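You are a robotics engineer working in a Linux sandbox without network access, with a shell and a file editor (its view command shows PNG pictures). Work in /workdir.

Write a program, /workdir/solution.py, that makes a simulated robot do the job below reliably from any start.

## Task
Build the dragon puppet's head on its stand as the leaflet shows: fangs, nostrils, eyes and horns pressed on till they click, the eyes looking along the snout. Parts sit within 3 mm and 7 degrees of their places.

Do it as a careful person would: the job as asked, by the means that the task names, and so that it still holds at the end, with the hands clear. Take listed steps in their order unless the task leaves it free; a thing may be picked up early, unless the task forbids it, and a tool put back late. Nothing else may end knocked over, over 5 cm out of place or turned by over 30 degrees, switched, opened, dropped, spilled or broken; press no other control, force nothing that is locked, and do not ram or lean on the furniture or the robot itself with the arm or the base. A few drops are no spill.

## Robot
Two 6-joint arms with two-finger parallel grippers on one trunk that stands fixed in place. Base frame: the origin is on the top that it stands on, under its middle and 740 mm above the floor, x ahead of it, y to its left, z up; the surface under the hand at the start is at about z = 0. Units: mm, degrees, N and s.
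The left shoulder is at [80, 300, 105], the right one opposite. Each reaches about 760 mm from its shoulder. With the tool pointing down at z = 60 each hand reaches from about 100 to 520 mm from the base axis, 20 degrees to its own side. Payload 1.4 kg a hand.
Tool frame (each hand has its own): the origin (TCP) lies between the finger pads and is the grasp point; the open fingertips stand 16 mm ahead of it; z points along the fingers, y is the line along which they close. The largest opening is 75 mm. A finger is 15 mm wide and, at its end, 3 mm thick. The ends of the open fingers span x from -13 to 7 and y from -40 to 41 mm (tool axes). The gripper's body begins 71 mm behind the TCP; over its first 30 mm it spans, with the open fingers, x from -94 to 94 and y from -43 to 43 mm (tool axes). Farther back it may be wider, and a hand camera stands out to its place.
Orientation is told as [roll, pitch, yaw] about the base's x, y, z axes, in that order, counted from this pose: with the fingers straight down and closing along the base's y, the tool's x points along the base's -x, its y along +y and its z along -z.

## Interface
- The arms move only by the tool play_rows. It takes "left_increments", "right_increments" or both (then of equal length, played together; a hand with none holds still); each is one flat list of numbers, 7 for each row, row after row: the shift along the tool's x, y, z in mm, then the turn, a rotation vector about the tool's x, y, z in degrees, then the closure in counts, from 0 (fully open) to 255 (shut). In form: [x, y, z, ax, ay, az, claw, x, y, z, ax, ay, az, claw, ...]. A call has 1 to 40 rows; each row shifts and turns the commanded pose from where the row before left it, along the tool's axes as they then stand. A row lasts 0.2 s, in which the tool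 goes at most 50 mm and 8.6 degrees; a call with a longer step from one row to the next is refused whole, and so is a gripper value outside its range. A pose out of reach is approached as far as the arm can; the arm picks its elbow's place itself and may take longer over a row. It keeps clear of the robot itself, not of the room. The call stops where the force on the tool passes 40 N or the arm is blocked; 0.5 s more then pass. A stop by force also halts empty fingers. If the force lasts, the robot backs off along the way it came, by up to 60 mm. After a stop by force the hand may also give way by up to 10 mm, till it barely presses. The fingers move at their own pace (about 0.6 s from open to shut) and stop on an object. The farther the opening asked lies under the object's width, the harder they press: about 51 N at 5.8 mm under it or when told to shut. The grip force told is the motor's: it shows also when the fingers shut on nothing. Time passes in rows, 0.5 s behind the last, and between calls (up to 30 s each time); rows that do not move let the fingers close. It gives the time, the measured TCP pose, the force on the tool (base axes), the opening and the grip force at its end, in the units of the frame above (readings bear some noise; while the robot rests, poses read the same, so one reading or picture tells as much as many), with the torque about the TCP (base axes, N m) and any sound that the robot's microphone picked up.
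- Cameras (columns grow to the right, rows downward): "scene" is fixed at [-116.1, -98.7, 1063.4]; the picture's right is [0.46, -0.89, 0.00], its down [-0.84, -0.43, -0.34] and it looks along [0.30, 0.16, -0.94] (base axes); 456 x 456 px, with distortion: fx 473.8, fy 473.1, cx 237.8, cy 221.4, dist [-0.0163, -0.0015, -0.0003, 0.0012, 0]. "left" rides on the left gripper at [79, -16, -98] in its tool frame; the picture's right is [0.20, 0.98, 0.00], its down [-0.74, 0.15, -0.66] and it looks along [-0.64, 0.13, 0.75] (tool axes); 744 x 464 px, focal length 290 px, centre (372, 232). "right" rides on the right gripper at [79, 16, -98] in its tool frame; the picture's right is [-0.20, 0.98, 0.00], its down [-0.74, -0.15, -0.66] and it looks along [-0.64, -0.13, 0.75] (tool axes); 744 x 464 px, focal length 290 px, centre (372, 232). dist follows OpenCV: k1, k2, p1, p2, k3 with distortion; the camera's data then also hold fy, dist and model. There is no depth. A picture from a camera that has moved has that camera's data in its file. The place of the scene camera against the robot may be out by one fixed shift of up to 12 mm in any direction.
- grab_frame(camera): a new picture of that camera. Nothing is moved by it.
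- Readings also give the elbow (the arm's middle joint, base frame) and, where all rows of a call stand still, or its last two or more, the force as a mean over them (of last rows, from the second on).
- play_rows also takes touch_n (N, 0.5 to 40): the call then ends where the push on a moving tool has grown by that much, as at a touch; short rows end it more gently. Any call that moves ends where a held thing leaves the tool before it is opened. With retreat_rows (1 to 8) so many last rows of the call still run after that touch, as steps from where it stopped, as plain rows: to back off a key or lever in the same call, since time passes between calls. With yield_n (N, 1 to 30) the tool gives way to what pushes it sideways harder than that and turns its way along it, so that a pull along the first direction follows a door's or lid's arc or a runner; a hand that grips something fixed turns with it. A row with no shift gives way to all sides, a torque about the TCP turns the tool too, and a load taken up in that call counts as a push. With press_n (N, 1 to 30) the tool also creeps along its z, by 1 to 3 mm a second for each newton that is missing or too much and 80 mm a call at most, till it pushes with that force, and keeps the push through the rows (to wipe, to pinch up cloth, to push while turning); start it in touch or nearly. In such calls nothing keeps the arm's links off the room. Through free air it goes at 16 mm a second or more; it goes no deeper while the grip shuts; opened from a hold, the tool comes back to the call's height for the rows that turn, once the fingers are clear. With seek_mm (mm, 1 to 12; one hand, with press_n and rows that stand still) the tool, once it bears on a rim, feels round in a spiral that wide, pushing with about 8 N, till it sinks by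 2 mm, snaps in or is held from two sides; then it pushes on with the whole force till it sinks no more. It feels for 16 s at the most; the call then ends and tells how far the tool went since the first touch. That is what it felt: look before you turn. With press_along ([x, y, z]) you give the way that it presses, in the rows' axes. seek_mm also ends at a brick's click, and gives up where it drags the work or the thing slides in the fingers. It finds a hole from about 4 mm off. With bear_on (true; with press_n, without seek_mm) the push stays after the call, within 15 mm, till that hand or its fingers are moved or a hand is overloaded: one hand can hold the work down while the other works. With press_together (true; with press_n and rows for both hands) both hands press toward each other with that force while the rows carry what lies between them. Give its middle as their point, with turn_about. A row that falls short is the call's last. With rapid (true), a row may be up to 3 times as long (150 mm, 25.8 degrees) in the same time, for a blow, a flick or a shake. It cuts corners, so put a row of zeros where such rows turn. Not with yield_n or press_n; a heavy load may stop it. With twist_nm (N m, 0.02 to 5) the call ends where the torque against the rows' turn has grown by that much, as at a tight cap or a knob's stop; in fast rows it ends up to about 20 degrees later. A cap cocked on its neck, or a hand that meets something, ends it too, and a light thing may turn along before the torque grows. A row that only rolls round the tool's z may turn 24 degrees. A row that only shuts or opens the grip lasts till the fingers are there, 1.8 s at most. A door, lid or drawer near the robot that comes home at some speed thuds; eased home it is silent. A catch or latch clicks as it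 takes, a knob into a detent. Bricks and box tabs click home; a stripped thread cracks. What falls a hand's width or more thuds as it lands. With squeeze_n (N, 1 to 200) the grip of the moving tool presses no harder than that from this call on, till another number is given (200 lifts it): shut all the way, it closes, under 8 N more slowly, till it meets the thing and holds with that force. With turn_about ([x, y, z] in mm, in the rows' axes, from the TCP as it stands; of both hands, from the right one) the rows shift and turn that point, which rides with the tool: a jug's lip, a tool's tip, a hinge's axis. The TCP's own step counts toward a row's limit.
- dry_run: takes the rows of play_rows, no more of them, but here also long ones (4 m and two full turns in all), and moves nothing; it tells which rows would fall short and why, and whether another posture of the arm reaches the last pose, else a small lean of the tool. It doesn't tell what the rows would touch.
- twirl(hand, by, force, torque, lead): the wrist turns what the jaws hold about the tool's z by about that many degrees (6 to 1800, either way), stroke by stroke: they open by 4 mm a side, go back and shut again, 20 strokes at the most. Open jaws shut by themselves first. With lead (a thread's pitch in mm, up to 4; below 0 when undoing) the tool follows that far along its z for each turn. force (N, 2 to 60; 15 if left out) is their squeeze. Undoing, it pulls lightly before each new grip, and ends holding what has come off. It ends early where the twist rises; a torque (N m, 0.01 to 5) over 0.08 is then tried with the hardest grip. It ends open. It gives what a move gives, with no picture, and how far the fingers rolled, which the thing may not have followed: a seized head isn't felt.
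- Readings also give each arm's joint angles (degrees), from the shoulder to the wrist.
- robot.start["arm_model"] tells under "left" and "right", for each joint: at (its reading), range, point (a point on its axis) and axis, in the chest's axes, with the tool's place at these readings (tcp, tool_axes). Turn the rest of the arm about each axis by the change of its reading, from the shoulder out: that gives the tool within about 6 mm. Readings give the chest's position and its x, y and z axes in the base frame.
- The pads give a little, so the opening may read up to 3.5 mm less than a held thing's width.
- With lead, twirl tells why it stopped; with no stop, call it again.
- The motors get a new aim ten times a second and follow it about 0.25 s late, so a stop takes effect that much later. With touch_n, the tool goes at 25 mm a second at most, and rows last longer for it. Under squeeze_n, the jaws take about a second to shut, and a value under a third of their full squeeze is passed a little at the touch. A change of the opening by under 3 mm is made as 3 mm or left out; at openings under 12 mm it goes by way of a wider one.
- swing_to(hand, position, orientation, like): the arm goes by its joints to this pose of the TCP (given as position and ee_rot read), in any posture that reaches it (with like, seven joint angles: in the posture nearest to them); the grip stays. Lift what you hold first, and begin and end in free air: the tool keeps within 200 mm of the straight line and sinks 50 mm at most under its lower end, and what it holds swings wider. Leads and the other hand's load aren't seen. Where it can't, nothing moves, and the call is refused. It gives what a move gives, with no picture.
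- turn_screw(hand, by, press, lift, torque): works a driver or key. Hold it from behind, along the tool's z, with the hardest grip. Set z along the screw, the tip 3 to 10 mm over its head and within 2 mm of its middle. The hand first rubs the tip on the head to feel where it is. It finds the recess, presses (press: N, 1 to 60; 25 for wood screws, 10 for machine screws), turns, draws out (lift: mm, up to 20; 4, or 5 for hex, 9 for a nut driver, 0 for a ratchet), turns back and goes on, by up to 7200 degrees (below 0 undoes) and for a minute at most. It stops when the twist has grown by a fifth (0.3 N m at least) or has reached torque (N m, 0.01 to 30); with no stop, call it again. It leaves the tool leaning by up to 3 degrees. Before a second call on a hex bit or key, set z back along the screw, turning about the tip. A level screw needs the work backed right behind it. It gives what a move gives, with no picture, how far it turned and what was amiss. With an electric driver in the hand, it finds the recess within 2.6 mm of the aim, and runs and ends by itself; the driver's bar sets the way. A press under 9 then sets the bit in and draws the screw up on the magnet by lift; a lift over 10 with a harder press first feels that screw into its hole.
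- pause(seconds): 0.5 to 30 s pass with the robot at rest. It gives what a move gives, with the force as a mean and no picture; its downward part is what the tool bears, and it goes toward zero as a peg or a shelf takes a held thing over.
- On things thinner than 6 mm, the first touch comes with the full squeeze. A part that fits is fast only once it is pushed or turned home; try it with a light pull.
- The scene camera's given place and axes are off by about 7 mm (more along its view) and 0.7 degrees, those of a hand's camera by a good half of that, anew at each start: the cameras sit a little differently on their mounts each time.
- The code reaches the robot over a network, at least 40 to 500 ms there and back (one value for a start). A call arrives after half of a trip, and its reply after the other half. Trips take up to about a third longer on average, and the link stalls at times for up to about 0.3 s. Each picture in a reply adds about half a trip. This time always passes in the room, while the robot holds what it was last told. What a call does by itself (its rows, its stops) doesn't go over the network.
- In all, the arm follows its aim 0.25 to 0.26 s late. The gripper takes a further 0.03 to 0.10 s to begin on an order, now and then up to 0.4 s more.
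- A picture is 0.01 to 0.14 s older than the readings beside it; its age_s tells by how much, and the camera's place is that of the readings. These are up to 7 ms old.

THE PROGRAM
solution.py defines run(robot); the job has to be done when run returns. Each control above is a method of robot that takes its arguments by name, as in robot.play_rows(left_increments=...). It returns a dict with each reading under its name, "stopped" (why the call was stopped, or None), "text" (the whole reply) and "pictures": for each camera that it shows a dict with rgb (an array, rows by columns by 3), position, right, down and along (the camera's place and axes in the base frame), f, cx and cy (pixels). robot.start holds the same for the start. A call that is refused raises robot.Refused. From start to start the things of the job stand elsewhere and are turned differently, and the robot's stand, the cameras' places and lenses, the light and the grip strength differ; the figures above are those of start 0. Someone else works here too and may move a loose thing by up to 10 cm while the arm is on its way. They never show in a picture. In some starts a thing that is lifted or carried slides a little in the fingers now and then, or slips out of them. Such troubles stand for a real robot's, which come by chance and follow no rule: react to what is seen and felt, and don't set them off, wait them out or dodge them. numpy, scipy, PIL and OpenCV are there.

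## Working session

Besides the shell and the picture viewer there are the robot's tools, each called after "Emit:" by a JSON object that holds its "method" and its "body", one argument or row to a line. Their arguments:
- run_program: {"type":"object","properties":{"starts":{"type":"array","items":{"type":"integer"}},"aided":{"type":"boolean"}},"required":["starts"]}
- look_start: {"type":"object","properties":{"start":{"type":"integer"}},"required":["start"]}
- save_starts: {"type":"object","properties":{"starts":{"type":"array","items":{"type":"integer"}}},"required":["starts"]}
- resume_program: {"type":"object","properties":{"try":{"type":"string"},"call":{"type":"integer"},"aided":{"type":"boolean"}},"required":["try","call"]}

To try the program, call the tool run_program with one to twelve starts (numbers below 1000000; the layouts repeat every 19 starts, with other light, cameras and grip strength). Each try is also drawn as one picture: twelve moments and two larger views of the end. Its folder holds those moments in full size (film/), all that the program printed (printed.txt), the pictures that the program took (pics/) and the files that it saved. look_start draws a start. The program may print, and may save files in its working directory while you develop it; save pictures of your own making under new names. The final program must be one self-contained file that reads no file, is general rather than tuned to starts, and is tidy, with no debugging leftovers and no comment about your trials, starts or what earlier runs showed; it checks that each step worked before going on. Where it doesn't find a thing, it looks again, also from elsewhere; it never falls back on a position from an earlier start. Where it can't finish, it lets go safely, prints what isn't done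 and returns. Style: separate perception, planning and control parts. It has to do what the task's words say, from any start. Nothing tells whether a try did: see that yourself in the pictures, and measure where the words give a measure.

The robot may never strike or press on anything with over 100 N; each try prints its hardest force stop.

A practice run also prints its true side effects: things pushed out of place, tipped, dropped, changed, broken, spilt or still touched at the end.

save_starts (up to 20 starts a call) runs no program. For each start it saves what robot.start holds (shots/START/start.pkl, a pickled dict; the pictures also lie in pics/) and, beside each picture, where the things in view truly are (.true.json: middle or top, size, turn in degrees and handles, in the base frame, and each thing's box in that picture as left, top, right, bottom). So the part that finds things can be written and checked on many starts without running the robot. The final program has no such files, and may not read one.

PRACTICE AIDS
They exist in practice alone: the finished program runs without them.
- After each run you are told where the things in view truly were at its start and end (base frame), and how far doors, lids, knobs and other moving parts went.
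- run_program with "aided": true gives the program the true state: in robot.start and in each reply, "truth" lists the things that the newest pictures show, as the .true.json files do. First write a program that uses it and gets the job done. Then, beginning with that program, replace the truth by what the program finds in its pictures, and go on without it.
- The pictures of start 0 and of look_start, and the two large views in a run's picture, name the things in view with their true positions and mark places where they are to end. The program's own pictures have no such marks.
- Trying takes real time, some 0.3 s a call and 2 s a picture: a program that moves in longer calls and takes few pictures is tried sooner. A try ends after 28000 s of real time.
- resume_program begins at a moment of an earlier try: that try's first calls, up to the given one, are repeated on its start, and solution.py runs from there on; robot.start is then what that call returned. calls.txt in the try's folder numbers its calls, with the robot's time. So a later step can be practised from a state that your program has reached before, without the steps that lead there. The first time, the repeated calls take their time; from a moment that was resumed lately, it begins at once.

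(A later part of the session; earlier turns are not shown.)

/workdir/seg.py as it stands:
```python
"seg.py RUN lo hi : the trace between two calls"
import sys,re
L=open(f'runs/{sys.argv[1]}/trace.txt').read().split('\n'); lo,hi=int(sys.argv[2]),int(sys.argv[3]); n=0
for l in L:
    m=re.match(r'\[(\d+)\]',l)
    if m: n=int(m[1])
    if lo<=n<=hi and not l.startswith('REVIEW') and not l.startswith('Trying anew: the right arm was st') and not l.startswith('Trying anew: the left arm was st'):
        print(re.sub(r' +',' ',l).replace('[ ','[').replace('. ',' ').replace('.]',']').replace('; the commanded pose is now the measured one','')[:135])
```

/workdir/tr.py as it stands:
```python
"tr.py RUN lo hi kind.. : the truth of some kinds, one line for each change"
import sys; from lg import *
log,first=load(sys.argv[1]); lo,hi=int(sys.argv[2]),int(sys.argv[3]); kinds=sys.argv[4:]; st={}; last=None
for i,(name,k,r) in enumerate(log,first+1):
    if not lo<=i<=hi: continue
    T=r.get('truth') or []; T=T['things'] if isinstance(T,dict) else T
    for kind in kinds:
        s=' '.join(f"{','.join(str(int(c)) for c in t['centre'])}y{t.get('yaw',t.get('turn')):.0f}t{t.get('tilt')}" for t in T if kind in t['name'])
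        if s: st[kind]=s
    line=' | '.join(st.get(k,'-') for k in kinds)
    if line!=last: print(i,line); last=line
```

Emit:
{"method": "run_program", "body": {
  "starts": [38,43,46,48,50,51,54,55,4,14,18,31],
  "aided": true
}}

```text
start 38: the program ran to its end; ended at 3094 s after 1446 calls; force stops 1, the hardest at 67 N; side effects: none; picture: runs/033_start38/film.png
truly, at the start (base frame, mm): lower jaw middle [345.0, 372.0, 28.0], turned -90.0 degrees; red tongue middle [198.0, 429.0, 14.0], turned -120.0 degrees; dragon skull middle [440.0, 379.0, 44.0], turned -90.0 degrees; yellow locking pin middle [328.0, -61.0, 15.0], turned -108.0 degrees; orange snout crest middle [410.0, -145.0, 31.0], turned -90.0 degrees; red neck frill middle [465.0, -195.0, 48.0], turned -90.0 degrees; purple ear middle [410.0, -220.0, 36.0], turned -90.0 degrees; purple ear middle [410.0, -270.0, 36.0], turned -90.0 degrees; white fang middle [298.0, 338.0, 15.0], turned -34.0 degrees; white fang middle [217.0, 43.0, 15.0], turned 46.0 degrees; white fang middle [208.0, 295.0, 15.0], turned -4.0 degrees; lime nostril middle [151.0, -183.0, 6.0], turned 71.0 degrees; round eye middle [358.0, -363.0, 13.0], turned 84.0 degrees; yellow horn middle [295.0, -100.0, 15.0], turned 65.0 degrees; lime nostril middle [328.0, -162.0, 15.0], turned 37.0 degrees; round eye middle [338.0, -268.0, 22.0], turned -21.0 degrees
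truly, at the end (base frame, mm): lower jaw middle [370.0, 87.0, 83.0], turned -90.0 degrees; dragon skull middle [371.0, 91.0, 117.0], turned -90.0 degrees; yellow locking pin middle [359.0, -8.0, 92.0], turned -118.0 degrees; orange snout crest middle [371.0, 153.0, 133.0], turned -90.0 degrees; red neck frill middle [370.0, -20.0, 168.0], turned 179.0 degrees; purple ear middle [352.0, 18.0, 156.0], turned -90.0 degrees; purple ear middle [388.0, 17.0, 156.0], turned -90.0 degrees; white fang middle [353.0, 183.0, 91.0], turned 34.0 degrees; white fang middle [353.0, 143.0, 91.0], turned -173.0 degrees; lime nostril middle [384.0, 197.0, 130.0], turned 144.0 degrees; round eye middle [356.0, 91.0, 155.0], turned -89.0 degrees; yellow horn middle [388.0, 52.0, 168.0], turned 5.0 degrees; lime nostril middle [359.0, 197.0, 130.0], turned 49.0 degrees; round eye middle [386.0, 91.0, 155.0], turned -92.0 degrees; yellow horn middle [354.0, 52.0, 168.0], turned -155.0 degrees
ja84 to42 fa71 fa95 fa74 fa121 sk41 pi95 cr98 no72 no73 ey92 ey73 ea45 ea52 ho84 ho67 fr50 undone: 68min

start 43: the program ran to its end; ended at 3589 s after 1612 calls; force stops 0; side effects: none; picture: runs/033_start43/film.png
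truly, at the start (base frame, mm): lower jaw middle [345.0, 372.0, 28.0], turned -90.0 degrees; red tongue middle [255.0, 425.0, 14.0], turned -90.0 degrees; dragon skull middle [515.0, 319.0, 34.0], turned 91.0 degrees; yellow locking pin middle [290.0, 19.0, 15.0], turned -157.0 degrees; orange snout crest middle [410.0, -145.0, 31.0], turned -90.0 degrees; red neck frill middle [465.0, -195.0, 48.0], turned -90.0 degrees; purple ear middle [410.0, -220.0, 36.0], turned -90.0 degrees; purple ear middle [410.0, -270.0, 36.0], turned -90.0 degrees; white fang middle [209.0, 333.0, 15.0], turned -39.0 degrees; white fang middle [183.0, -36.0, 6.0], turned -90.0 degrees; white fang middle [290.0, 404.0, 15.0], turned -67.0 degrees; white fang middle [250.0, 32.0, 15.0], turned 57.0 degrees; lime nostril middle [261.0, -279.0, 15.0], turned 7.0 degrees; round eye middle [380.0, -262.0, 22.0], turned -23.0 degrees; yellow horn middle [141.0, -178.0, 6.0], turned 172.0 degrees; lime nostril middle [241.0, -240.0, 15.0], turned 94.0 degrees
truly, at the end (base frame, mm): lower jaw middle [370.0, 87.0, 83.0], turned -90.0 degrees; dragon skull middle [371.0, 92.0, 117.0], turned -90.0 degrees; yellow locking pin middle [359.0, -8.0, 92.0], turned -89.0 degrees; orange snout crest middle [371.0, 153.0, 133.0], turned -90.0 degrees; red neck frill middle [370.0, -20.0, 168.0], turned -180.0 degrees; purple ear middle [388.0, 17.0, 156.0], turned -90.0 degrees; purple ear middle [353.0, 17.0, 156.0], turned -90.0 degrees; lime nostril middle [358.0, 198.0, 130.0], turned 102.0 degrees; round eye middle [356.0, 92.0, 155.0], turned -91.0 degrees; yellow horn middle [387.0, 53.0, 168.0], turned -112.0 degrees; lime nostril middle [383.0, 198.0, 130.0], turned 95.0 degrees; round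 eye middle [386.0, 92.0, 155.0], turned -90.0 degrees; yellow horn middle [353.0, 53.0, 168.0], turned -164.0 degrees
ja68 to46 fa106 fa176 fa76 fa72 sk69 pi80 cr90 no59 no72 ey89 ey101 ea48 ea62 ho126 ho67 fr87 undone: 81min

start 46: the program ran to its end; ended at 2961 s after 1291 calls; force stops 0; side effects: none; picture: runs/033_start46/film.png
truly, at the start (base frame, mm): lower jaw middle [345.0, 222.0, 28.0], turned -90.0 degrees; red tongue middle [204.0, 246.0, 14.0], turned -31.0 degrees; dragon skull middle [440.0, 229.0, 44.0], turned -90.0 degrees; yellow locking pin middle [227.0, -219.0, 15.0], turned -162.0 degrees; orange snout crest middle [410.0, -295.0, 31.0], turned -90.0 degrees; red neck frill middle [465.0, -345.0, 48.0], turned -90.0 degrees; purple ear middle [410.0, -370.0, 36.0], turned -90.0 degrees; purple ear middle [410.0, -420.0, 36.0], turned -90.0 degrees; white fang middle [215.0, 146.0, 15.0], turned -88.0 degrees; white fang middle [283.0, 241.0, 15.0], turned 86.0 degrees; white fang middle [245.0, 188.0, 15.0], turned 66.0 degrees; lime nostril middle [361.0, -476.0, 15.0], turned -133.0 degrees; round eye middle [310.0, -503.0, 13.0], turned 86.0 degrees; yellow horn middle [213.0, -444.0, 16.0], turned 33.0 degrees; lime nostril middle [368.0, -313.0, 15.0], turned -169.0 degrees; yellow horn middle [156.0, -396.0, 6.0], turned 177.0 degrees
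truly, at the end (base frame, mm): lower jaw middle [370.0, -63.0, 83.0], turned -90.0 degrees; dragon skull middle [370.0, -59.0, 117.0], turned -90.0 degrees; yellow locking pin middle [359.0, -158.0, 92.0], turned -91.0 degrees; orange snout crest middle [370.0, 2.0, 133.0], turned -90.0 degrees; red neck frill middle [370.0, -170.0, 168.0], turned 0.0 degrees; purple ear middle [389.0, -134.0, 156.0], turned 90.0 degrees; purple ear middle [352.0, -134.0, 156.0], turned 90.0 degrees; lime nostril middle [382.0, 47.0, 130.0], turned -96.0 degrees; round eye middle [355.0, -59.0, 155.0], turned -89.0 degrees; yellow horn middle [387.0, -98.0, 168.0], turned 149.0 degrees; lime nostril middle [357.0, 47.0, 130.0], turned 102.0 degrees; round eye middle [385.0, -59.0, 155.0], turned -90.0 degrees; yellow horn middle [353.0, -98.0, 168.0], turned -166.0 degrees
ja44 to95 fa47 fa119 fa70 fa95 sk50 pi52 cr42 no84 no72 ey44 ey82 ea49 ea41 ho74 ho67 fr47 undone: 68min

start 48: the program ran to its end; ended at 4071 s after 1622 calls; force stops 0; side effects: none; picture: runs/033_start48/film.png
truly, at the start (base frame, mm): lower jaw middle [312.0, 320.0, 28.0], turned -78.0 degrees; red tongue middle [220.0, 329.0, 14.0], turned 92.0 degrees; dragon skull middle [440.0, 279.0, 44.0], turned -90.0 degrees; yellow locking pin middle [274.0, -140.0, 15.0], turned -78.0 degrees; orange snout crest middle [410.0, -245.0, 31.0], turned -90.0 degrees; red neck frill middle [465.0, -295.0, 48.0], turned -90.0 degrees; purple ear middle [410.0, -320.0, 36.0], turned -90.0 degrees; purple ear middle [410.0, -370.0, 36.0], turned -90.0 degrees; white fang middle [392.0, 365.0, 15.0], turned -39.0 degrees; white fang middle [185.0, 273.0, 6.0], turned -151.0 degrees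; white fang middle [221.0, -86.0, 15.0], turned 105.0 degrees; lime nostril middle [318.0, -315.0, 15.0], turned 76.0 degrees; round eye middle [366.0, -418.0, 22.0], turned -7.0 degrees; yellow horn middle [281.0, -464.0, 6.0], turned -143.0 degrees; lime nostril middle [274.0, -303.0, 15.0], turned -141.0 degrees; round eye middle [217.0, -216.0, 22.0], turned -173.0 degrees
truly, at the end (base frame, mm): lower jaw middle [370.0, -13.0, 83.0], turned -90.0 degrees; red tongue middle [371.0, 63.0, 87.0], turned -91.0 degrees; dragon skull middle [370.0, -9.0, 117.0], turned -90.0 degrees; yellow locking pin middle [360.0, -108.0, 92.0], turned -116.0 degrees; orange snout crest middle [370.0, 53.0, 133.0], turned -90.0 degrees; red neck frill middle [371.0, -120.0, 168.0], turned -180.0 degrees; purple ear middle [352.0, -83.0, 156.0], turned 90.0 degrees; purple ear middle [388.0, -83.0, 156.0], turned 90.0 degrees; white fang middle [354.0, 83.0, 91.0], turned 159.0 degrees; white fang middle [387.0, 83.0, 91.0], turned 62.0 degrees; white fang middle [387.0, 43.0, 91.0], turned -122.0 degrees; lime nostril middle [357.0, 97.0, 130.0], turned 50.0 degrees; round eye middle [355.0, -9.0, 155.0], turned -90.0 degrees; yellow horn middle [353.0, -48.0, 168.0], turned -14.0 degrees; lime nostril middle [382.0, 97.0, 130.0], turned 172.0 degrees; round eye middle [385.0, -9.0, 155.0], turned -92.0 degrees
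ja56 to96 fa113 fa244 fa115 fa74 sk52 pi83 cr43 no74 no74 ey51 ey51 ea61 ea45 ho98 ho76 fr54 undone: 86min

start 50: the program ran to its end; ended at 2973 s after 1352 calls; force stops 0; side effects: none; picture: runs/033_start50/film.png
truly, at the start (base frame, mm): lower jaw middle [345.0, 322.0, 28.0], turned -90.0 degrees; red tongue middle [232.0, 356.0, 14.0], turned 88.0 degrees; dragon skull middle [447.0, 371.0, 44.0], turned -99.0 degrees; yellow locking pin middle [224.0, -118.0, 15.0], turned -3.0 degrees; orange snout crest middle [410.0, -195.0, 31.0], turned -90.0 degrees; red neck frill middle [465.0, -245.0, 48.0], turned -90.0 degrees; purple ear middle [410.0, -270.0, 36.0], turned -90.0 degrees; purple ear middle [410.0, -320.0, 36.0], turned -90.0 degrees; white fang middle [148.0, 28.0, 6.0], turned -93.0 degrees; white fang middle [194.0, -63.0, 10.0], turned -136.0 degrees; white fang middle [278.0, 371.0, 15.0], turned -33.0 degrees; lime nostril middle [257.0, -174.0, 15.0], turned -73.0 degrees; round eye middle [144.0, -173.0, 13.0], turned 107.0 degrees; yellow horn middle [340.0, -432.0, 6.0], turned 91.0 degrees; lime nostril middle [286.0, -241.0, 15.0], turned -110.0 degrees; round eye middle [363.0, -233.0, 22.0], turned -10.0 degrees
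truly, at the end (base frame, mm): lower jaw middle [370.0, 37.0, 83.0], turned -90.0 degrees; red tongue middle [370.0, 112.0, 87.0], turned -90.0 degrees; dragon skull middle [371.0, 41.0, 117.0], turned -91.0 degrees; yellow locking pin middle [359.0, -58.0, 92.0], turned -90.0 degrees; orange snout crest middle [371.0, 103.0, 133.0], turned -91.0 degrees; red neck frill middle [369.0, -71.0, 168.0], turned 180.0 degrees; purple ear middle [388.0, -33.0, 156.0], turned -90.0 degrees; purple ear middle [352.0, -33.0, 156.0], turned 90.0 degrees; white fang middle [354.0, 93.0, 91.0], turned 118.0 degrees; white fang middle [354.0, 133.0, 91.0], turned -139.0 degrees; lime nostril middle [384.0, 147.0, 130.0], turned -73.0 degrees; round eye middle [386.0, 41.0, 155.0], turned -90.0 degrees; yellow horn middle [387.0, 1.0, 168.0], turned 87.0 degrees; lime nostril middle [359.0, 147.0, 130.0], turned -40.0 degrees; round eye middle [356.0, 41.0, 155.0], turned -91.0 degrees; yellow horn middle [353.0, 2.0, 168.0], turned -110.0 degrees
ja63 to57 fa95 fa122 fa71 fa81 sk59 pi64 cr45 no58 no64 ey55 ey55 ea36 ea59 ho142 ho64 fr53 undone: 69min

start 51: the program ran to its end; ended at 3346 s after 1436 calls; force stops 0; side effects: none; picture: runs/033_start51/film.png
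truly, at the start (base frame, mm): lower jaw middle [345.0, 372.0, 28.0], turned -90.0 degrees; red tongue middle [255.0, 425.0, 14.0], turned -90.0 degrees; dragon skull middle [440.0, 379.0, 44.0], turned -90.0 degrees; yellow locking pin middle [214.0, -56.0, 15.0], turned -169.0 degrees; orange snout crest middle [410.0, -145.0, 31.0], turned -90.0 degrees; red neck frill middle [465.0, -195.0, 48.0], turned -90.0 degrees; purple ear middle [410.0, -220.0, 36.0], turned -90.0 degrees; purple ear middle [410.0, -270.0, 36.0], turned -90.0 degrees; white fang middle [215.0, 417.0, 15.0], turned -95.0 degrees; white fang middle [286.0, -54.0, 15.0], turned 72.0 degrees; lime nostril middle [118.0, -177.0, 6.0], turned 26.0 degrees; round eye middle [357.0, -181.0, 22.0], turned 169.0 degrees; yellow horn middle [327.0, -307.0, 16.0], turned -74.0 degrees; lime nostril middle [233.0, -275.0, 15.0], turned -3.0 degrees; round eye middle [164.0, -199.0, 13.0], turned 106.0 degrees; yellow horn middle [213.0, -329.0, 16.0], turned -22.0 degrees
truly, at the end (base frame, mm): lower jaw middle [371.0, 88.0, 83.0], turned -90.0 degrees; red tongue middle [371.0, 163.0, 87.0], turned -90.0 degrees; dragon skull middle [371.0, 92.0, 117.0], turned -90.0 degrees; yellow locking pin middle [360.0, -7.0, 92.0], turned -90.0 degrees; orange snout crest middle [371.0, 153.0, 133.0], turned -90.0 degrees; red neck frill middle [371.0, -20.0, 168.0], turned -180.0 degrees; purple ear middle [389.0, 18.0, 156.0], turned -90.0 degrees; purple ear middle [354.0, 17.0, 156.0], turned -90.0 degrees; white fang middle [355.0, 144.0, 91.0], turned 151.0 degrees; lime nostril middle [384.0, 198.0, 130.0], turned 98.0 degrees; round eye middle [386.0, 92.0, 155.0], turned -89.0 degrees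; yellow horn middle [389.0, 53.0, 168.0], turned -157.0 degrees; lime nostril middle [359.0, 197.0, 130.0], turned 97.0 degrees; round eye middle [356.0, 91.0, 155.0], turned -89.0 degrees; yellow horn middle [355.0, 52.0, 168.0], turned 152.0 degrees
ja58 to47 fa95 fa94 fa78 fa106 sk58 pi91 cr88 no76 no71 ey84 ey65 ea58 ea49 ho80 ho67 fr53 undone: 74min

start 54: the program ran to its end; ended at 3327 s after 1463 calls; force stops 0; side effects: none; picture: runs/033_start54/film.png
truly, at the start (base frame, mm): lower jaw middle [345.0, 472.0, 28.0], turned -90.0 degrees; red tongue middle [255.0, 525.0, 14.0], turned -90.0 degrees; dragon skull middle [440.0, 479.0, 44.0], turned -90.0 degrees; yellow locking pin middle [233.0, 19.0, 15.0], turned 158.0 degrees; orange snout crest middle [410.0, -45.0, 31.0], turned -90.0 degrees; red neck frill middle [465.0, -95.0, 48.0], turned -90.0 degrees; purple ear middle [410.0, -120.0, 36.0], turned -90.0 degrees; purple ear middle [410.0, -170.0, 36.0], turned -90.0 degrees; white fang middle [188.0, 75.0, 6.0], turned 27.0 degrees; lime nostril middle [185.0, -79.0, 6.0], turned -38.0 degrees; round eye middle [206.0, -190.0, 22.0], turned -11.0 degrees; yellow horn middle [374.0, -270.0, 6.0], turned 134.0 degrees; lime nostril middle [385.0, -36.0, 15.0], turned -174.0 degrees; round eye middle [129.0, -28.0, 13.0], turned -126.0 degrees; yellow horn middle [318.0, -30.0, 15.0], turned -25.0 degrees; head stand middle [370.0, 195.0, 42.0], turned -90.0 degrees
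truly, at the end (base frame, mm): lower jaw middle [371.0, 188.0, 83.0], turned -90.0 degrees; dragon skull middle [371.0, 192.0, 117.0], turned -90.0 degrees; yellow locking pin middle [359.0, 93.0, 92.0], turned 3.0 degrees; orange snout crest middle [370.0, 253.0, 133.0], turned -90.0 degrees; red neck frill middle [372.0, 81.0, 168.0], turned 0.0 degrees; purple ear middle [389.0, 117.0, 156.0], turned -90.0 degrees; purple ear middle [353.0, 118.0, 156.0], turned -90.0 degrees; lime nostril middle [383.0, 298.0, 130.0], turned -159.0 degrees; round eye middle [356.0, 192.0, 155.0], turned -90.0 degrees; yellow horn middle [388.0, 153.0, 168.0], turned -101.0 degrees; lime nostril middle [358.0, 298.0, 130.0], turned 151.0 degrees; round eye middle [386.0, 192.0, 155.0], turned -91.0 degrees; yellow horn middle [354.0, 153.0, 168.0], turned -164.0 degrees
ja85 to40 fa103 fa127 fa90 fa112 sk62 pi102 cr49 no58 no59 ey55 ey84 ea53 ea48 ho102 ho62 fr59 undone: 74min

start 55: the program ran to its end; ended at 3272 s after 1390 calls; force stops 0; side effects: none; picture: runs/033_start55/film.png
truly, at the start (base frame, mm): lower jaw middle [345.0, 372.0, 28.0], turned -90.0 degrees; red tongue middle [255.0, 425.0, 14.0], turned -90.0 degrees; dragon skull middle [453.0, 465.0, 44.0], turned -81.0 degrees; yellow locking pin middle [286.0, -63.0, 15.0], turned -90.0 degrees; orange snout crest middle [410.0, -145.0, 31.0], turned -90.0 degrees; red neck frill middle [465.0, -195.0, 48.0], turned -90.0 degrees; purple ear middle [410.0, -220.0, 36.0], turned -90.0 degrees; purple ear middle [410.0, -270.0, 36.0], turned -90.0 degrees; white fang middle [206.0, 398.0, 15.0], turned -67.0 degrees; lime nostril middle [254.0, -294.0, 15.0], turned -163.0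 degrees; round eye middle [357.0, -349.0, 13.0], turned 17.0 degrees; yellow horn middle [182.0, -226.0, 10.0], turned -94.0 degrees; lime nostril middle [190.0, -97.0, 8.0], turned 36.0 degrees; round eye middle [343.0, -179.0, 22.0], turned -93.0 degrees; yellow horn middle [369.0, -255.0, 15.0], turned -48.0 degrees; head stand middle [370.0, 95.0, 42.0], turned -90.0 degrees
truly, at the end (base frame, mm): lower jaw middle [371.0, 86.0, 83.0], turned -90.0 degrees; dragon skull middle [371.0, 91.0, 117.0], turned -90.0 degrees; yellow locking pin middle [358.0, -9.0, 92.0], turned -88.0 degrees; orange snout crest middle [370.0, 152.0, 133.0], turned 90.0 degrees; red neck frill middle [370.0, -21.0, 168.0], turned 0.0 degrees; purple ear middle [388.0, 17.0, 156.0], turned -90.0 degrees; purple ear middle [353.0, 17.0, 156.0], turned -90.0 degrees; lime nostril middle [383.0, 197.0, 130.0], turned 164.0 degrees; round eye middle [356.0, 91.0, 155.0], turned -90.0 degrees; yellow horn middle [354.0, 52.0, 168.0], turned -175.0 degrees; lime nostril middle [358.0, 197.0, 130.0], turned -86.0 degrees; round eye middle [386.0, 91.0, 155.0], turned -93.0 degrees; yellow horn middle [388.0, 52.0, 168.0], turned 151.0 degrees
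ja52 to76 fa44 fa84 fa76 fa93 sk58 pi79 cr83 no60 no80 ey73 ey89 ea48 ea56 ho90 ho84 fr60 undone: 73min

start 4: the program ran to its end; ended at 4106 s after 1663 calls; force stops 0; side effects: none; picture: runs/033_start4/film.png
truly, at the start (base frame, mm): lower jaw middle [338.0, 547.0, 28.0], turned -79.0 degrees; red tongue middle [196.0, 488.0, 14.0], turned 161.0 degrees; dragon skull middle [440.0, 479.0, 44.0], turned -90.0 degrees; yellow locking pin middle [207.0, 115.0, 14.0], turned 41.0 degrees; orange snout crest middle [410.0, -45.0, 31.0], turned -90.0 degrees; red neck frill middle [465.0, -95.0, 48.0], turned -90.0 degrees; purple ear middle [410.0, -120.0, 36.0], turned -90.0 degrees; purple ear middle [410.0, -170.0, 36.0], turned -90.0 degrees; white fang middle [213.0, 429.0, 15.0], turned 86.0 degrees; white fang middle [257.0, 121.0, 15.0], turned 62.0 degrees; white fang middle [294.0, 150.0, 15.0], turned -50.0 degrees; white fang middle [307.0, 389.0, 15.0], turned 60.0 degrees; lime nostril middle [297.0, 2.0, 15.0], turned 11.0 degrees; round eye middle [111.0, -57.0, 13.0], turned 75.0 degrees; yellow horn middle [386.0, -131.0, 15.0], turned 18.0 degrees; lime nostril middle [292.0, -221.0, 15.0], turned -4.0 degrees
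truly, at the end (base frame, mm): lower jaw middle [369.0, 186.0, 88.0], turned -89.0 degrees; red tongue middle [368.0, 261.0, 98.0], turned -89.0 degrees; dragon skull middle [369.0, 187.0, 122.0], turned -89.0 degrees; yellow locking pin middle [360.0, 90.0, 89.0], turned -88.0 degrees; orange snout crest middle [368.0, 248.0, 143.0], turned 91.0 degrees; red neck frill middle [370.0, 70.0, 164.0], turned -179.0 degrees; purple ear middle [386.0, 110.0, 156.0], turned -89.0 degrees; purple ear middle [352.0, 110.0, 155.0], turned -89.0 degrees; white fang middle [351.0, 280.0, 103.0], turned 152.0 degrees; white fang middle [352.0, 241.0, 100.0], turned -154.0 degrees; lime nostril middle [355.0, 292.0, 143.0], turned -13.0 degrees; round eye middle [353.0, 184.0, 160.0], turned -87.0 degrees; yellow horn middle [386.0, 144.0, 170.0], turned -87.0 degrees; lime nostril middle [380.0, 292.0, 143.0], turned 139.0 degrees; round eye middle [383.0, 184.0, 161.0], turned -88.0 degrees; yellow horn middle [352.0, 144.0, 170.0], turned -148.0 degrees
ja47 to45 fa137 fa96 fa85 fa147 sk44 pi88 cr76 no85 no62 ey51 ey61 ea45 ea42 ho145 ho85 fr68 ea40 fr53 undone: 86min

start 14: the program ran to its end; ended at 3506 s after 1455 calls; force stops 0; side effects: none; picture: runs/033_start14/film.png
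truly, at the start (base frame, mm): lower jaw middle [345.0, 272.0, 28.0], turned -90.0 degrees; red tongue middle [238.0, 308.0, 14.0], turned 89.0 degrees; dragon skull middle [440.0, 279.0, 44.0], turned -90.0 degrees; yellow locking pin middle [232.0, -84.0, 15.0], turned -2.0 degrees; orange snout crest middle [410.0, -245.0, 31.0], turned -90.0 degrees; red neck frill middle [465.0, -295.0, 48.0], turned -90.0 degrees; purple ear middle [410.0, -320.0, 36.0], turned -90.0 degrees; purple ear middle [410.0, -370.0, 36.0], turned -90.0 degrees; white fang middle [194.0, 205.0, 6.0], turned -171.0 degrees; white fang middle [296.0, -158.0, 15.0], turned -60.0 degrees; white fang middle [250.0, 70.0, 18.0], turned -90.0 degrees; lime nostril middle [180.0, -200.0, 6.0], turned -16.0 degrees; round eye middle [285.0, -271.0, 22.0], turned -27.0 degrees; yellow horn middle [199.0, -312.0, 16.0], turned -131.0 degrees; lime nostril middle [313.0, -455.0, 6.0], turned -67.0 degrees; round eye middle [213.0, -414.0, 22.0], turned -31.0 degrees
truly, at the end (base frame, mm): lower jaw middle [370.0, -13.0, 83.0], turned -90.0 degrees; red tongue middle [371.0, 63.0, 87.0], turned -90.0 degrees; dragon skull middle [371.0, -9.0, 117.0], turned -90.0 degrees; yellow locking pin middle [359.0, -108.0, 92.0], turned -91.0 degrees; orange snout crest middle [371.0, 52.0, 133.0], turned -90.0 degrees; red neck frill middle [370.0, -120.0, 168.0], turned 180.0 degrees; purple ear middle [353.0, -83.0, 156.0], turned 90.0 degrees; purple ear middle [389.0, -83.0, 156.0], turned 90.0 degrees; white fang middle [387.0, 83.0, 91.0], turned 145.0 degrees; white fang middle [387.0, 43.0, 91.0], turned -105.0 degrees; lime nostril middle [384.0, 97.0, 130.0], turned -66.0 degrees;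 round eye middle [386.0, -9.0, 155.0], turned -90.0 degrees; yellow horn middle [388.0, -48.0, 168.0], turned -73.0 degrees; lime nostril middle [359.0, 97.0, 130.0], turned -112.0 degrees; round eye middle [356.0, -9.0, 155.0], turned -89.0 degrees; yellow horn middle [354.0, -48.0, 168.0], turned 167.0 degrees
ja62 to57 fa61 fa92 fa152 fa158 sk53 pi81 cr56 no65 no73 ey67 ey48 ea44 ea57 ho73 ho91 fr44 undone: 76min

start 18: the program ran to its end; ended at 4276 s after 1701 calls; force stops 0; side effects: none; picture: runs/033_start18/film.png
truly, at the start (base frame, mm): lower jaw middle [345.0, 372.0, 28.0], turned -90.0 degrees; red tongue middle [255.0, 425.0, 14.0], turned -90.0 degrees; dragon skull middle [440.0, 379.0, 44.0], turned -90.0 degrees; yellow locking pin middle [302.0, -60.0, 15.0], turned 108.0 degrees; orange snout crest middle [410.0, -145.0, 31.0], turned -90.0 degrees; red neck frill middle [465.0, -195.0, 48.0], turned -90.0 degrees; purple ear middle [410.0, -220.0, 36.0], turned -90.0 degrees; purple ear middle [410.0, -270.0, 36.0], turned -90.0 degrees; white fang middle [203.0, 38.0, 15.0], turned -74.0 degrees; white fang middle [229.0, -1.0, 15.0], turned 19.0 degrees; lime nostril middle [201.0, -217.0, 15.0], turned -135.0 degrees; round eye middle [289.0, -365.0, 13.0], turned 69.0 degrees; yellow horn middle [342.0, -335.0, 15.0], turned -33.0 degrees; lime nostril middle [353.0, -178.0, 15.0], turned 56.0 degrees; round eye middle [363.0, -271.0, 22.0], turned 57.0 degrees; yellow horn middle [281.0, -214.0, 15.0], turned -4.0 degrees
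truly, at the end (base frame, mm): lower jaw middle [371.0, 86.0, 83.0], turned -90.0 degrees; red tongue middle [371.0, 163.0, 87.0], turned -90.0 degrees; dragon skull middle [371.0, 90.0, 117.0], turned -90.0 degrees; yellow locking pin middle [360.0, -9.0, 92.0], turned -91.0 degrees; orange snout crest middle [372.0, 152.0, 133.0], turned 90.0 degrees; red neck frill middle [370.0, -21.0, 168.0], turned 180.0 degrees; purple ear middle [389.0, 16.0, 156.0], turned -90.0 degrees; purple ear middle [353.0, 16.0, 156.0], turned -90.0 degrees; lime nostril middle [384.0, 196.0, 130.0], turned -99.0 degrees; round eye middle [356.0, 90.0, 155.0], turned -89.0 degrees; yellow horn middle [354.0, 51.0, 168.0], turned 176.0 degrees; lime nostril middle [359.0, 196.0, 130.0], turned 67.0 degrees; round eye middle [386.0, 90.0, 155.0], turned -90.0 degrees; yellow horn middle [388.0, 51.0, 168.0], turned -166.0 degrees
ja52 to50 fa77 fa157 fa207 fa69 sk51 pi87 cr87 no63 no86 ey80 ey70 ea43 ea42 ho81 ho60 fr69 pi27 pi21 undone: 91min

start 31: the program ran to its end; ended at 3704 s after 1397 calls; force stops 0; side effects: none; picture: runs/033_start31/film.png
truly, at the start (base frame, mm): lower jaw middle [345.0, 322.0, 28.0], turned -90.0 degrees; red tongue middle [232.0, 356.0, 14.0], turned 88.0 degrees; dragon skull middle [447.0, 371.0, 44.0], turned -99.0 degrees; yellow locking pin middle [224.0, -118.0, 15.0], turned -3.0 degrees; orange snout crest middle [410.0, -195.0, 31.0], turned -90.0 degrees; red neck frill middle [465.0, -245.0, 48.0], turned -90.0 degrees; purple ear middle [410.0, -270.0, 36.0], turned -90.0 degrees; purple ear middle [410.0, -320.0, 36.0], turned -90.0 degrees; white fang middle [148.0, 28.0, 6.0], turned -93.0 degrees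; white fang middle [193.0, 308.0, 9.0], turned 114.0 degrees; white fang middle [194.0, -63.0, 10.0], turned -136.0 degrees; lime nostril middle [257.0, -174.0, 15.0], turned -73.0 degrees; round eye middle [144.0, -173.0, 13.0], turned 107.0 degrees; yellow horn middle [340.0, -432.0, 6.0], turned 91.0 degrees; lime nostril middle [286.0, -241.0, 15.0], turned -110.0 degrees; round eye middle [363.0, -233.0, 22.0], turned -10.0 degrees
truly, at the end (base frame, mm): lower jaw middle [371.0, 37.0, 83.0], turned -90.0 degrees; red tongue middle [370.0, 113.0, 87.0], turned -90.0 degrees; dragon skull middle [371.0, 41.0, 117.0], turned -90.0 degrees; yellow locking pin middle [360.0, -57.0, 92.0], turned -90.0 degrees; orange snout crest middle [371.0, 103.0, 133.0], turned -90.0 degrees; red neck frill middle [371.0, -70.0, 168.0], turned -180.0 degrees; purple ear middle [353.0, -32.0, 156.0], turned -90.0 degrees; purple ear middle [389.0, -33.0, 156.0], turned 90.0 degrees; lime nostril middle [384.0, 147.0, 130.0], turned -97.0 degrees; round eye middle [356.0, 41.0, 155.0], turned -89.0 degrees; yellow horn middle [388.0, 2.0, 168.0], turned -28.0 degrees; lime nostril middle [359.0, 147.0, 130.0], turned -39.0 degrees; round eye middle [386.0, 41.0, 155.0], turned -89.0 degrees; yellow horn middle [354.0, 2.0, 168.0], turned -107.0 degrees
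ja48 to44 fa69 fa136 fa63 fa98 sk43 pi68 cr53 no77 no66 ey52 ey57 ea45 ea63 ho151 ho63 fr87 undone: 78min
```

```bash
cd /workdir; for r in runs/033_start*; do echo "== $r: $(grep -c Trying $r/trace.txt) retries; $(grep -h 'SWING' $r/trace.txt | awk '{printf "%s ", $3}')"; grep -h 'EVENT\|Trying\|LOST\|FORGET\|STAND' $r/trace.txt | cut -c1-150; done
```

```text
== runs/033_start14: 3 retries; 0.8 0.1 
Trying anew: the fang is no longer there.
Trying anew: the fang is not where it was.
[592] STAND [384.1  -4.4   8.5] [-0.1 -0.2 89.7]
Trying anew: there is no room for a hand to push.
== runs/033_start18: 6 retries; -2.2 -2.2 -0.6 -0.5 0.2 
Trying anew: the fang is no longer there.
Trying anew: the fang is not where it was.
Trying anew: the right arm has met something.
Trying anew: the right arm has met something.
[566] STAND [368.2 104.5   8.9] [-0.1 -0.  89.6]
Trying anew: a pose is out of the left arm's reach.
Trying anew: the right arm does not get there.
== runs/033_start31: 3 retries; 0.8 -0.3 
Trying anew: the fang is no longer there.
Trying anew: the fang is not where it was.
Trying anew: no clear path.
== runs/033_start38: 1 retries; 0.9 -1.0 
[425] EVENT None stopped in row 10 (left hand): the force on the tool passed its limit at 67 N (the readings are from after the stop); the commanded p
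Trying anew: the left arm was stopped: stopped in row 10 (left hand): the force on the tool passed its limit at 67 N (the readings are from after the 
== runs/033_start4: 3 retries; 0.8 -0.0 -0.2 
Trying anew: the fang is no longer there.
Trying anew: the fang is not where it was.
Trying anew: the right arm has met something.
[1549] STAND [375.4 205.8  10.4] [ 0.2 -0.8 90. ]
== runs/033_start43: 1 retries; -2.0 -0.1 
Trying anew: the left arm is held back.
== runs/033_start46: 0 retries; 0.8 0.7 
== runs/033_start48: 3 retries; -1.6 1.2 
[458] EVENT None stopped in row 29 (left hand): the held thing left the tool; the commanded pose is now the measured one
Trying anew: the left arm was stopped: stopped in row 29 (left hand): the held thing left the tool; the commanded pose is now the measured one.
[458] LOST left [329. 231. 100.]
[699] STAND [367.8  -8.9   8.3] [ 0.1  0.1 90. ]
Trying anew: no clear path.
Trying anew: no clear path.
== runs/033_start50: 1 retries; 1.5 -0.3 
Trying anew: the left arm has met something.
== runs/033_start51: 1 retries; -1.1 0.4 
Trying anew: the right arm has met something.
== runs/033_start54: 4 retries; -0.8 1.5 
[72] EVENT None stopped in row 7 (left hand): the held thing left the tool; the commanded pose is now the measured one
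Trying anew: the left arm was stopped: stopped in row 7 (left hand): the held thing left the tool; the commanded pose is now the measured one.
[72] LOST left [345. 466. 107.]
Trying anew: the fang is not in the grip.
[469] STAND [368.1 196.    8.7] [ 0.2  0.2 89.7]
Trying anew: the fang is not where it was.
[695] EVENT None stopped in row 13 (right hand): the held thing left the tool; the commanded pose is now the measured one
Trying anew: the right arm was stopped: stopped in row 13 (right hand): the held thing left the tool; the commanded pose is now the measured one.
[695] LOST right [267. -64. 105.]
== runs/033_start55: 2 retries; -0.3 1.8 
Trying anew: the tongue is not where it was.
[434] STAND [362.5  94.3   9. ] [ 0.  -0.1 89.4]
Trying anew: the right arm has met something.
```

```bash
cd /workdir && python3 tr.py 033_start4 0 1700 jaw | awk '{k=$2; if (k!=p) print; p=k}' | tail -25
```

```text
1 338,547,28y-79t0
69 337,546,44y-79t1
71 368,192,101y-90t1
74 368,191,101y-90t1
76 369,187,96y-90t0
77 370,187,95y-90t1
78 370,188,95y-90t1
79 369,187,95y-90t0
82 370,187,94y-90t1
83 370,188,95y-90t1
86 370,187,89y-90t1
87 370,187,83y-90t1
91 370,187,83y-90t0
268 371,187,83y-90t1
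270 370,187,83y-90t0
1286 370,187,83y-90t1
1287 370,187,83y-90t0
1458 369,186,88y-89t5
1459 369,186,88y-89t4
```

```bash
cd /workdir && python3 seg.py 033_start4 1400 1663 | cut -c1-170 | head -90; python3 lg.py 033_start4 1440 1462 | cut -c1-190
```

```text
[1422] found [0.45 0.51] [-0 0 0.2 -0 0 -0.2]
[1446] aligned [-0.1 1 9.1] [0.6 -0.5 -0 ] F [0 0 -0] 
[1448] lowered [-1.1 1.2 -0.8] [-0 0.3 -0.2] F [-0 -0 2] 
[1450] inserted [-0.4 0.9 -0.4] [0.1 0.4 -0.4] F [-0 -0 2] 
[1450] turned [-0.4 0.9 -0.4] [0.1 0.4 -0.4] F [-0 -0 2] 
CHECK frill 0.59 [-0.2 -0.4 -0.2 -0.2 0.2 -0.3] 0.9 [0.6 0 -0 -0.9 1.1 -0 ]
[1472] SWEPT 6
[1472] SWING 0.8
[1502] SWEPT 6
[1502] SWING -0.0
FINAL fang0 fang0 fang62 fang46 pin65 crest44 nostril40 nostril39 eye37 eye35 ear12 ear10 horn48 horn55 frill4
CHECK fang 0.0 [0 0 0 0 0 0] 0.0 [1.2 -3.7 1.3 -0.6 0.4 1.4]
CHECK fang 0.14 [0 0.1 -0 -1.5 -0 0.7] 1.7 [1.6 -3.9 0.6 -0.4 -0.1 2.3]
CHECK fang 0.0 [0 0 0 0 0 0] 0.0 [1.2 -4.2 1.4 -0.9 0.6 2.3]
CHECK fang 0.27 [-0.5 0.2 -0 -0.4 0.4 0.5] 0.8 [0.4 -4.8 1.6 -1 0.7 3 ]
CHECK pin 0.76 [-0.4 -0.1 -0.1 0.1 1.1 0.4] 1.3 [1.2 -3.8 1.4 -1.4 0.4 1.7]
CHECK ear 0.73 [-4.3 -0.9 0.4 -0.4 -0.1 -0.1] 3.2 [-2 -0.3 -0.1 -1 1.2 2 ]
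CHECK ear 0.8 [-3.3 -0.6 0.1 -0.3 0 0.1] 2.6 [-2.6 -0.2 -0.3 -0.8 0.6 1.2]
CHECK ear 0.71 [-4.4 0.1 0.3 -0.4 -0.2 -0.1] 3.1 [-2 -0.4 -0.1 -0.9 1.3 2.1]
CHECK ear 0.82 [-4.8 -0.2 -0 -0.3 -0.4 0 ] 3.2 [-1.6 -0.4 0.1 -0.6 1.2 1.3]
CHECK frill 0.35 [-0 -4.4 -0.1 -0.2 0.2 -0.1] 5.1 [-1.9 -0.5 -0.1 -1 1.3 2.2]
CHECK frill 0.7 [0.3 -5.7 0.2 -0.2 0.2 -0.2] 6.7 [-1.9 0.4 -0.4 -0.7 0.9 1.1]
[1525] GAZE False 0.0 6
[1529] GAZE True 1.9 8
[1529] GAZE False 0.0 6
[1533] GAZE True 3.4 8
[1549] SWEPT 6
[1549] STAND [375.4 205.8 10.4] [0.2 -0.8 90 ]
[1549] ear left seat 2.1 lean 17 17 w 4.0 18.0 at [356 124 132] to [356 124 132]
[1563] turned [-0.1 0.1 0.2] [-0 -0 -0] F [-0 -0 0] 
CHECK ear 0.0 [0 0 0 0 0 0] 0.0 [-1.1 -0.1 -0.3 -0.7 0.2 0.3]
CHECK ear 0.83 [-2.5 -0.3 -0 -0.4 -0.3 -0.2] 1.7 [-1.2 0.1 -0.5 -0.9 0.3 0.3]
[1573] frill left seat 1.9 lean 25 25 w 4.0 18.0 at [374 88 130] to [374 88 130]
[1590] turned [-0.1 0.7 -0.7] [0 0 -0.3] F [0 -0 1] 
CHECK frill 0.0 [0 0 0 0 0 0] 0.0 [-1 0.2 -0.6 -0.8 0.3 0.3]
CHECK frill 0.72 [-0.3 -4.9 0.1 -0.3 0 -0.2] 5.8 [-0.9 0.2 -0.6 -0.6 0.1 0.3]
[1600] frill left seat 1.7 lean 20 20 w 4.0 18.0 at [374 88 130] to [374 88 130]
[1616] turned [0.2 0.6 0.4] [0.3 -0 -0.1] F [-0 1 -1] 
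CHECK frill 0.0 [0 0 0 0 0 0] 0.0 [-1 0.1 -0.6 -0.7 0.3 0.5]
CHECK frill 0.68 [0.2 -4.5 -0.2 -0.2 -0.3 0 ] 5.2 [-1.2 -0 -0.6 -0.6 0.3 0.4]
[1627] AFRESH left
[1639] SWEPT 5
[1639] SWING -0.2
FINAL fang0 fang0 fang43 fang51 pin66 crest55 nostril44 nostril51 eye24 eye29 ear7 horn57 horn62 ear64 frill10
CHECK fang 0.0 [0 0 0 0 0 0] 0.0 [0.7 -3.8 1.1 0.7 1.8 3 ]
CHECK fang 0.0 [-0 -0.1 -0 -1.9 1.3 -0.9] 2.5 [0.2 -3.5 1 0.5 1.6 3.1]
CHECK fang 0.56 [-0.2 0 0.2 0.1 0.4 -0.2] 0.5 [0.3 -3.4 1.1 0.5 1.4 3.3]
CHECK fang 0.0 [0 0 0 0 0 0] 0.0 [0.6 -4 1.2 0.8 1.9 3.1]
CHECK fang 0.36 [-0 0.6 -0 0.9 0.2 0.2] 1.0 [0.1 -3.6 1 0.8 1.6 3.3]
CHECK pin 0.67 [-0.2 0.1 0.2 0.2 0.5 -0.5] 0.8 [0.9 -3.4 1 0.7 1.9 3.2]
CHECK ear 0.66 [-4.1 -1.3 -0.5 -0.4 0.1 -0.1] 3.5 [-1.5 -0.3 -0.1 -0.8 0.4 0.1]
CHECK frill 0.59 [-0.2 -4.5 0 -0.3 -0.3 -0.1] 5.4 [-1.3 -0.2 -0.2 -0.8 0.4 0.2]
[1654] GAZE False 1.9 5
[1658] GAZE True 2.2 7
[1658] GAZE False 3.4 5
[1662] GAZE True 3.5 7
cpu 339 calls 1663

1440 pic l
1441 r 5 4mm [366.4  83.  201.6] o 3.1 F [ 0. -1.  0.]   
1442 r 6 5mm [365.8  82.3 202.1] o 3.1 F [-0. -1. -1.]   
1443 r 6 8mm [366.2  82.7 201.4] o 3.1 F [ 0. -1. -1.]   
1444 r 5 7mm [366.1  82.2 203.1] o 3.1 F [ 0.  0. -0.]   
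1445 pic r
1446 pic l
1447 r 7 13mm [364.   83.  194.3] o 3.1 F [ 0. -0. -1.]   
1448 r 5 10mm [364.6  83.  193.2] o 3.1 F [-0. -0.  2.]   
1449 pic r
1450 pic l
1451 r 3 4mm [365.1  82.4 193.7] o 3.1 F [2. 4. 4.]   
1452 r 3 0mm [364.1  83.1 193.1] o 3.8 F [-2. -4. -3.]   
1453 r 3 0mm [363.7  80.7 191.6] o 17.8 F [-1. -1. -0.]   
1454 r 13 31mm [339.7  77.1 204.2] o 17.8 F [ 1. -0.  0.]   
1455 pic r
1456 pic l
1457 l 22 489mm [253.3 523.9 379.1] o 23.7 F [-1. -2. -1.]   
1458 r 19 504mm [ 345.6 -352.9  372.3] o 17.8 F [-0. -1. -2.]   
1459 l 23 381mm [370.7 255.9 168.5] o 23.7 F [0. 0. 0.]   
1460 pic l
1461 l 17 140mm [373.3 153.3 261.2] o 23.7 F [ 0. -1. -1.]   
1462 pic l
```

```bash
cd /workdir && python3 seg.py 033_start38 385 450 | cut -c1-250 | head -40; python3 lg.py 033_start38 412 432 | cut -c1-190
```

```text
[387] fang left seat 2.9 lean 10 10 w 12.0 26.0 at [352 133 83] to [352 133 82]
[409] pressed [-0.4 2.5 1.3] [-1.2 0 -0.2] F [-1 0 -0] CLICK
 l6@104.9 l13@104.0 l15@102.9 l19@101.4 l2@104.7 l1@104.6
CHECK fang 0.56 [-0.4 0.6 -0.1 0.1 0.7 1.2] 1.4 [-0.4 -0.3 0.2 0 0.7 0.4]
[421] fang left ground 6.8 lean 5 4 w 12.0 26.0 at [522 370 6] to [234 129 15]
[425] EVENT None stopped in row 10 (left hand): the force on the tool passed its limit at 67 N (the readings are from after the stop)
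[425] AFRESH left
[428] AFRESH left
[433] fang left ground 9.4 lean 4 4 w 12.0 26.0 at [522 370 6] to [341 445 15]
412 l 13 30mm [343.4 134.5 133.2] o 19.7 F [1. 1. 0.]   
413 pic l
414 pic r
415 l 34 735mm [542.1 410.4  67.5] o 19.7 F [-1. -1.  1.]   
416 pic l
417 l 40 226mm [548.3 437.   56.5] o 19.7 F [0. 0. 1.]   
418 l 1 0mm [548.3 437.   56.5] o 19.7 F [-0. -0.  1.]   
419 pic l
420 l 23 150mm [567.2 399.4  50.1] o 19.7 F [ 2. -1.  0.]   
421 pic l
422 l 3 0mm [567.  399.3  50.2] o 25.8 F [ 1.  0. -0.]   
423 l 30 150mm [520.2 383.9  51.2] o 25.8 F [ 1.  0. -0.]   
424 pic l
425 l 17 67mm [587.3 390.7  57.2] o 25.8 F [-7. -1. -1.]  stopped in row 10 (left hand): the force on the tool passed  
426 l 3 0mm [581.8 390.4  46. ] o 25.8 F [-9. -1. -2.]   
427 l 14 65mm [573.1 387.8  27.1] o 25.8 F [-5. -0. -2.]   
428 l 24 105mm [541.9 391.6  49.8] o 25.8 F [ 2.  0. -0.]   
429 pic l
430 l 36 158mm [551.6 421.8  66.2] o 25.8 F [ 0. -0.  0.]   
431 pic l
432 l 40 804mm [539.4 407.1 103.3] o 25.8 F [-0.  0. -1.]   
```

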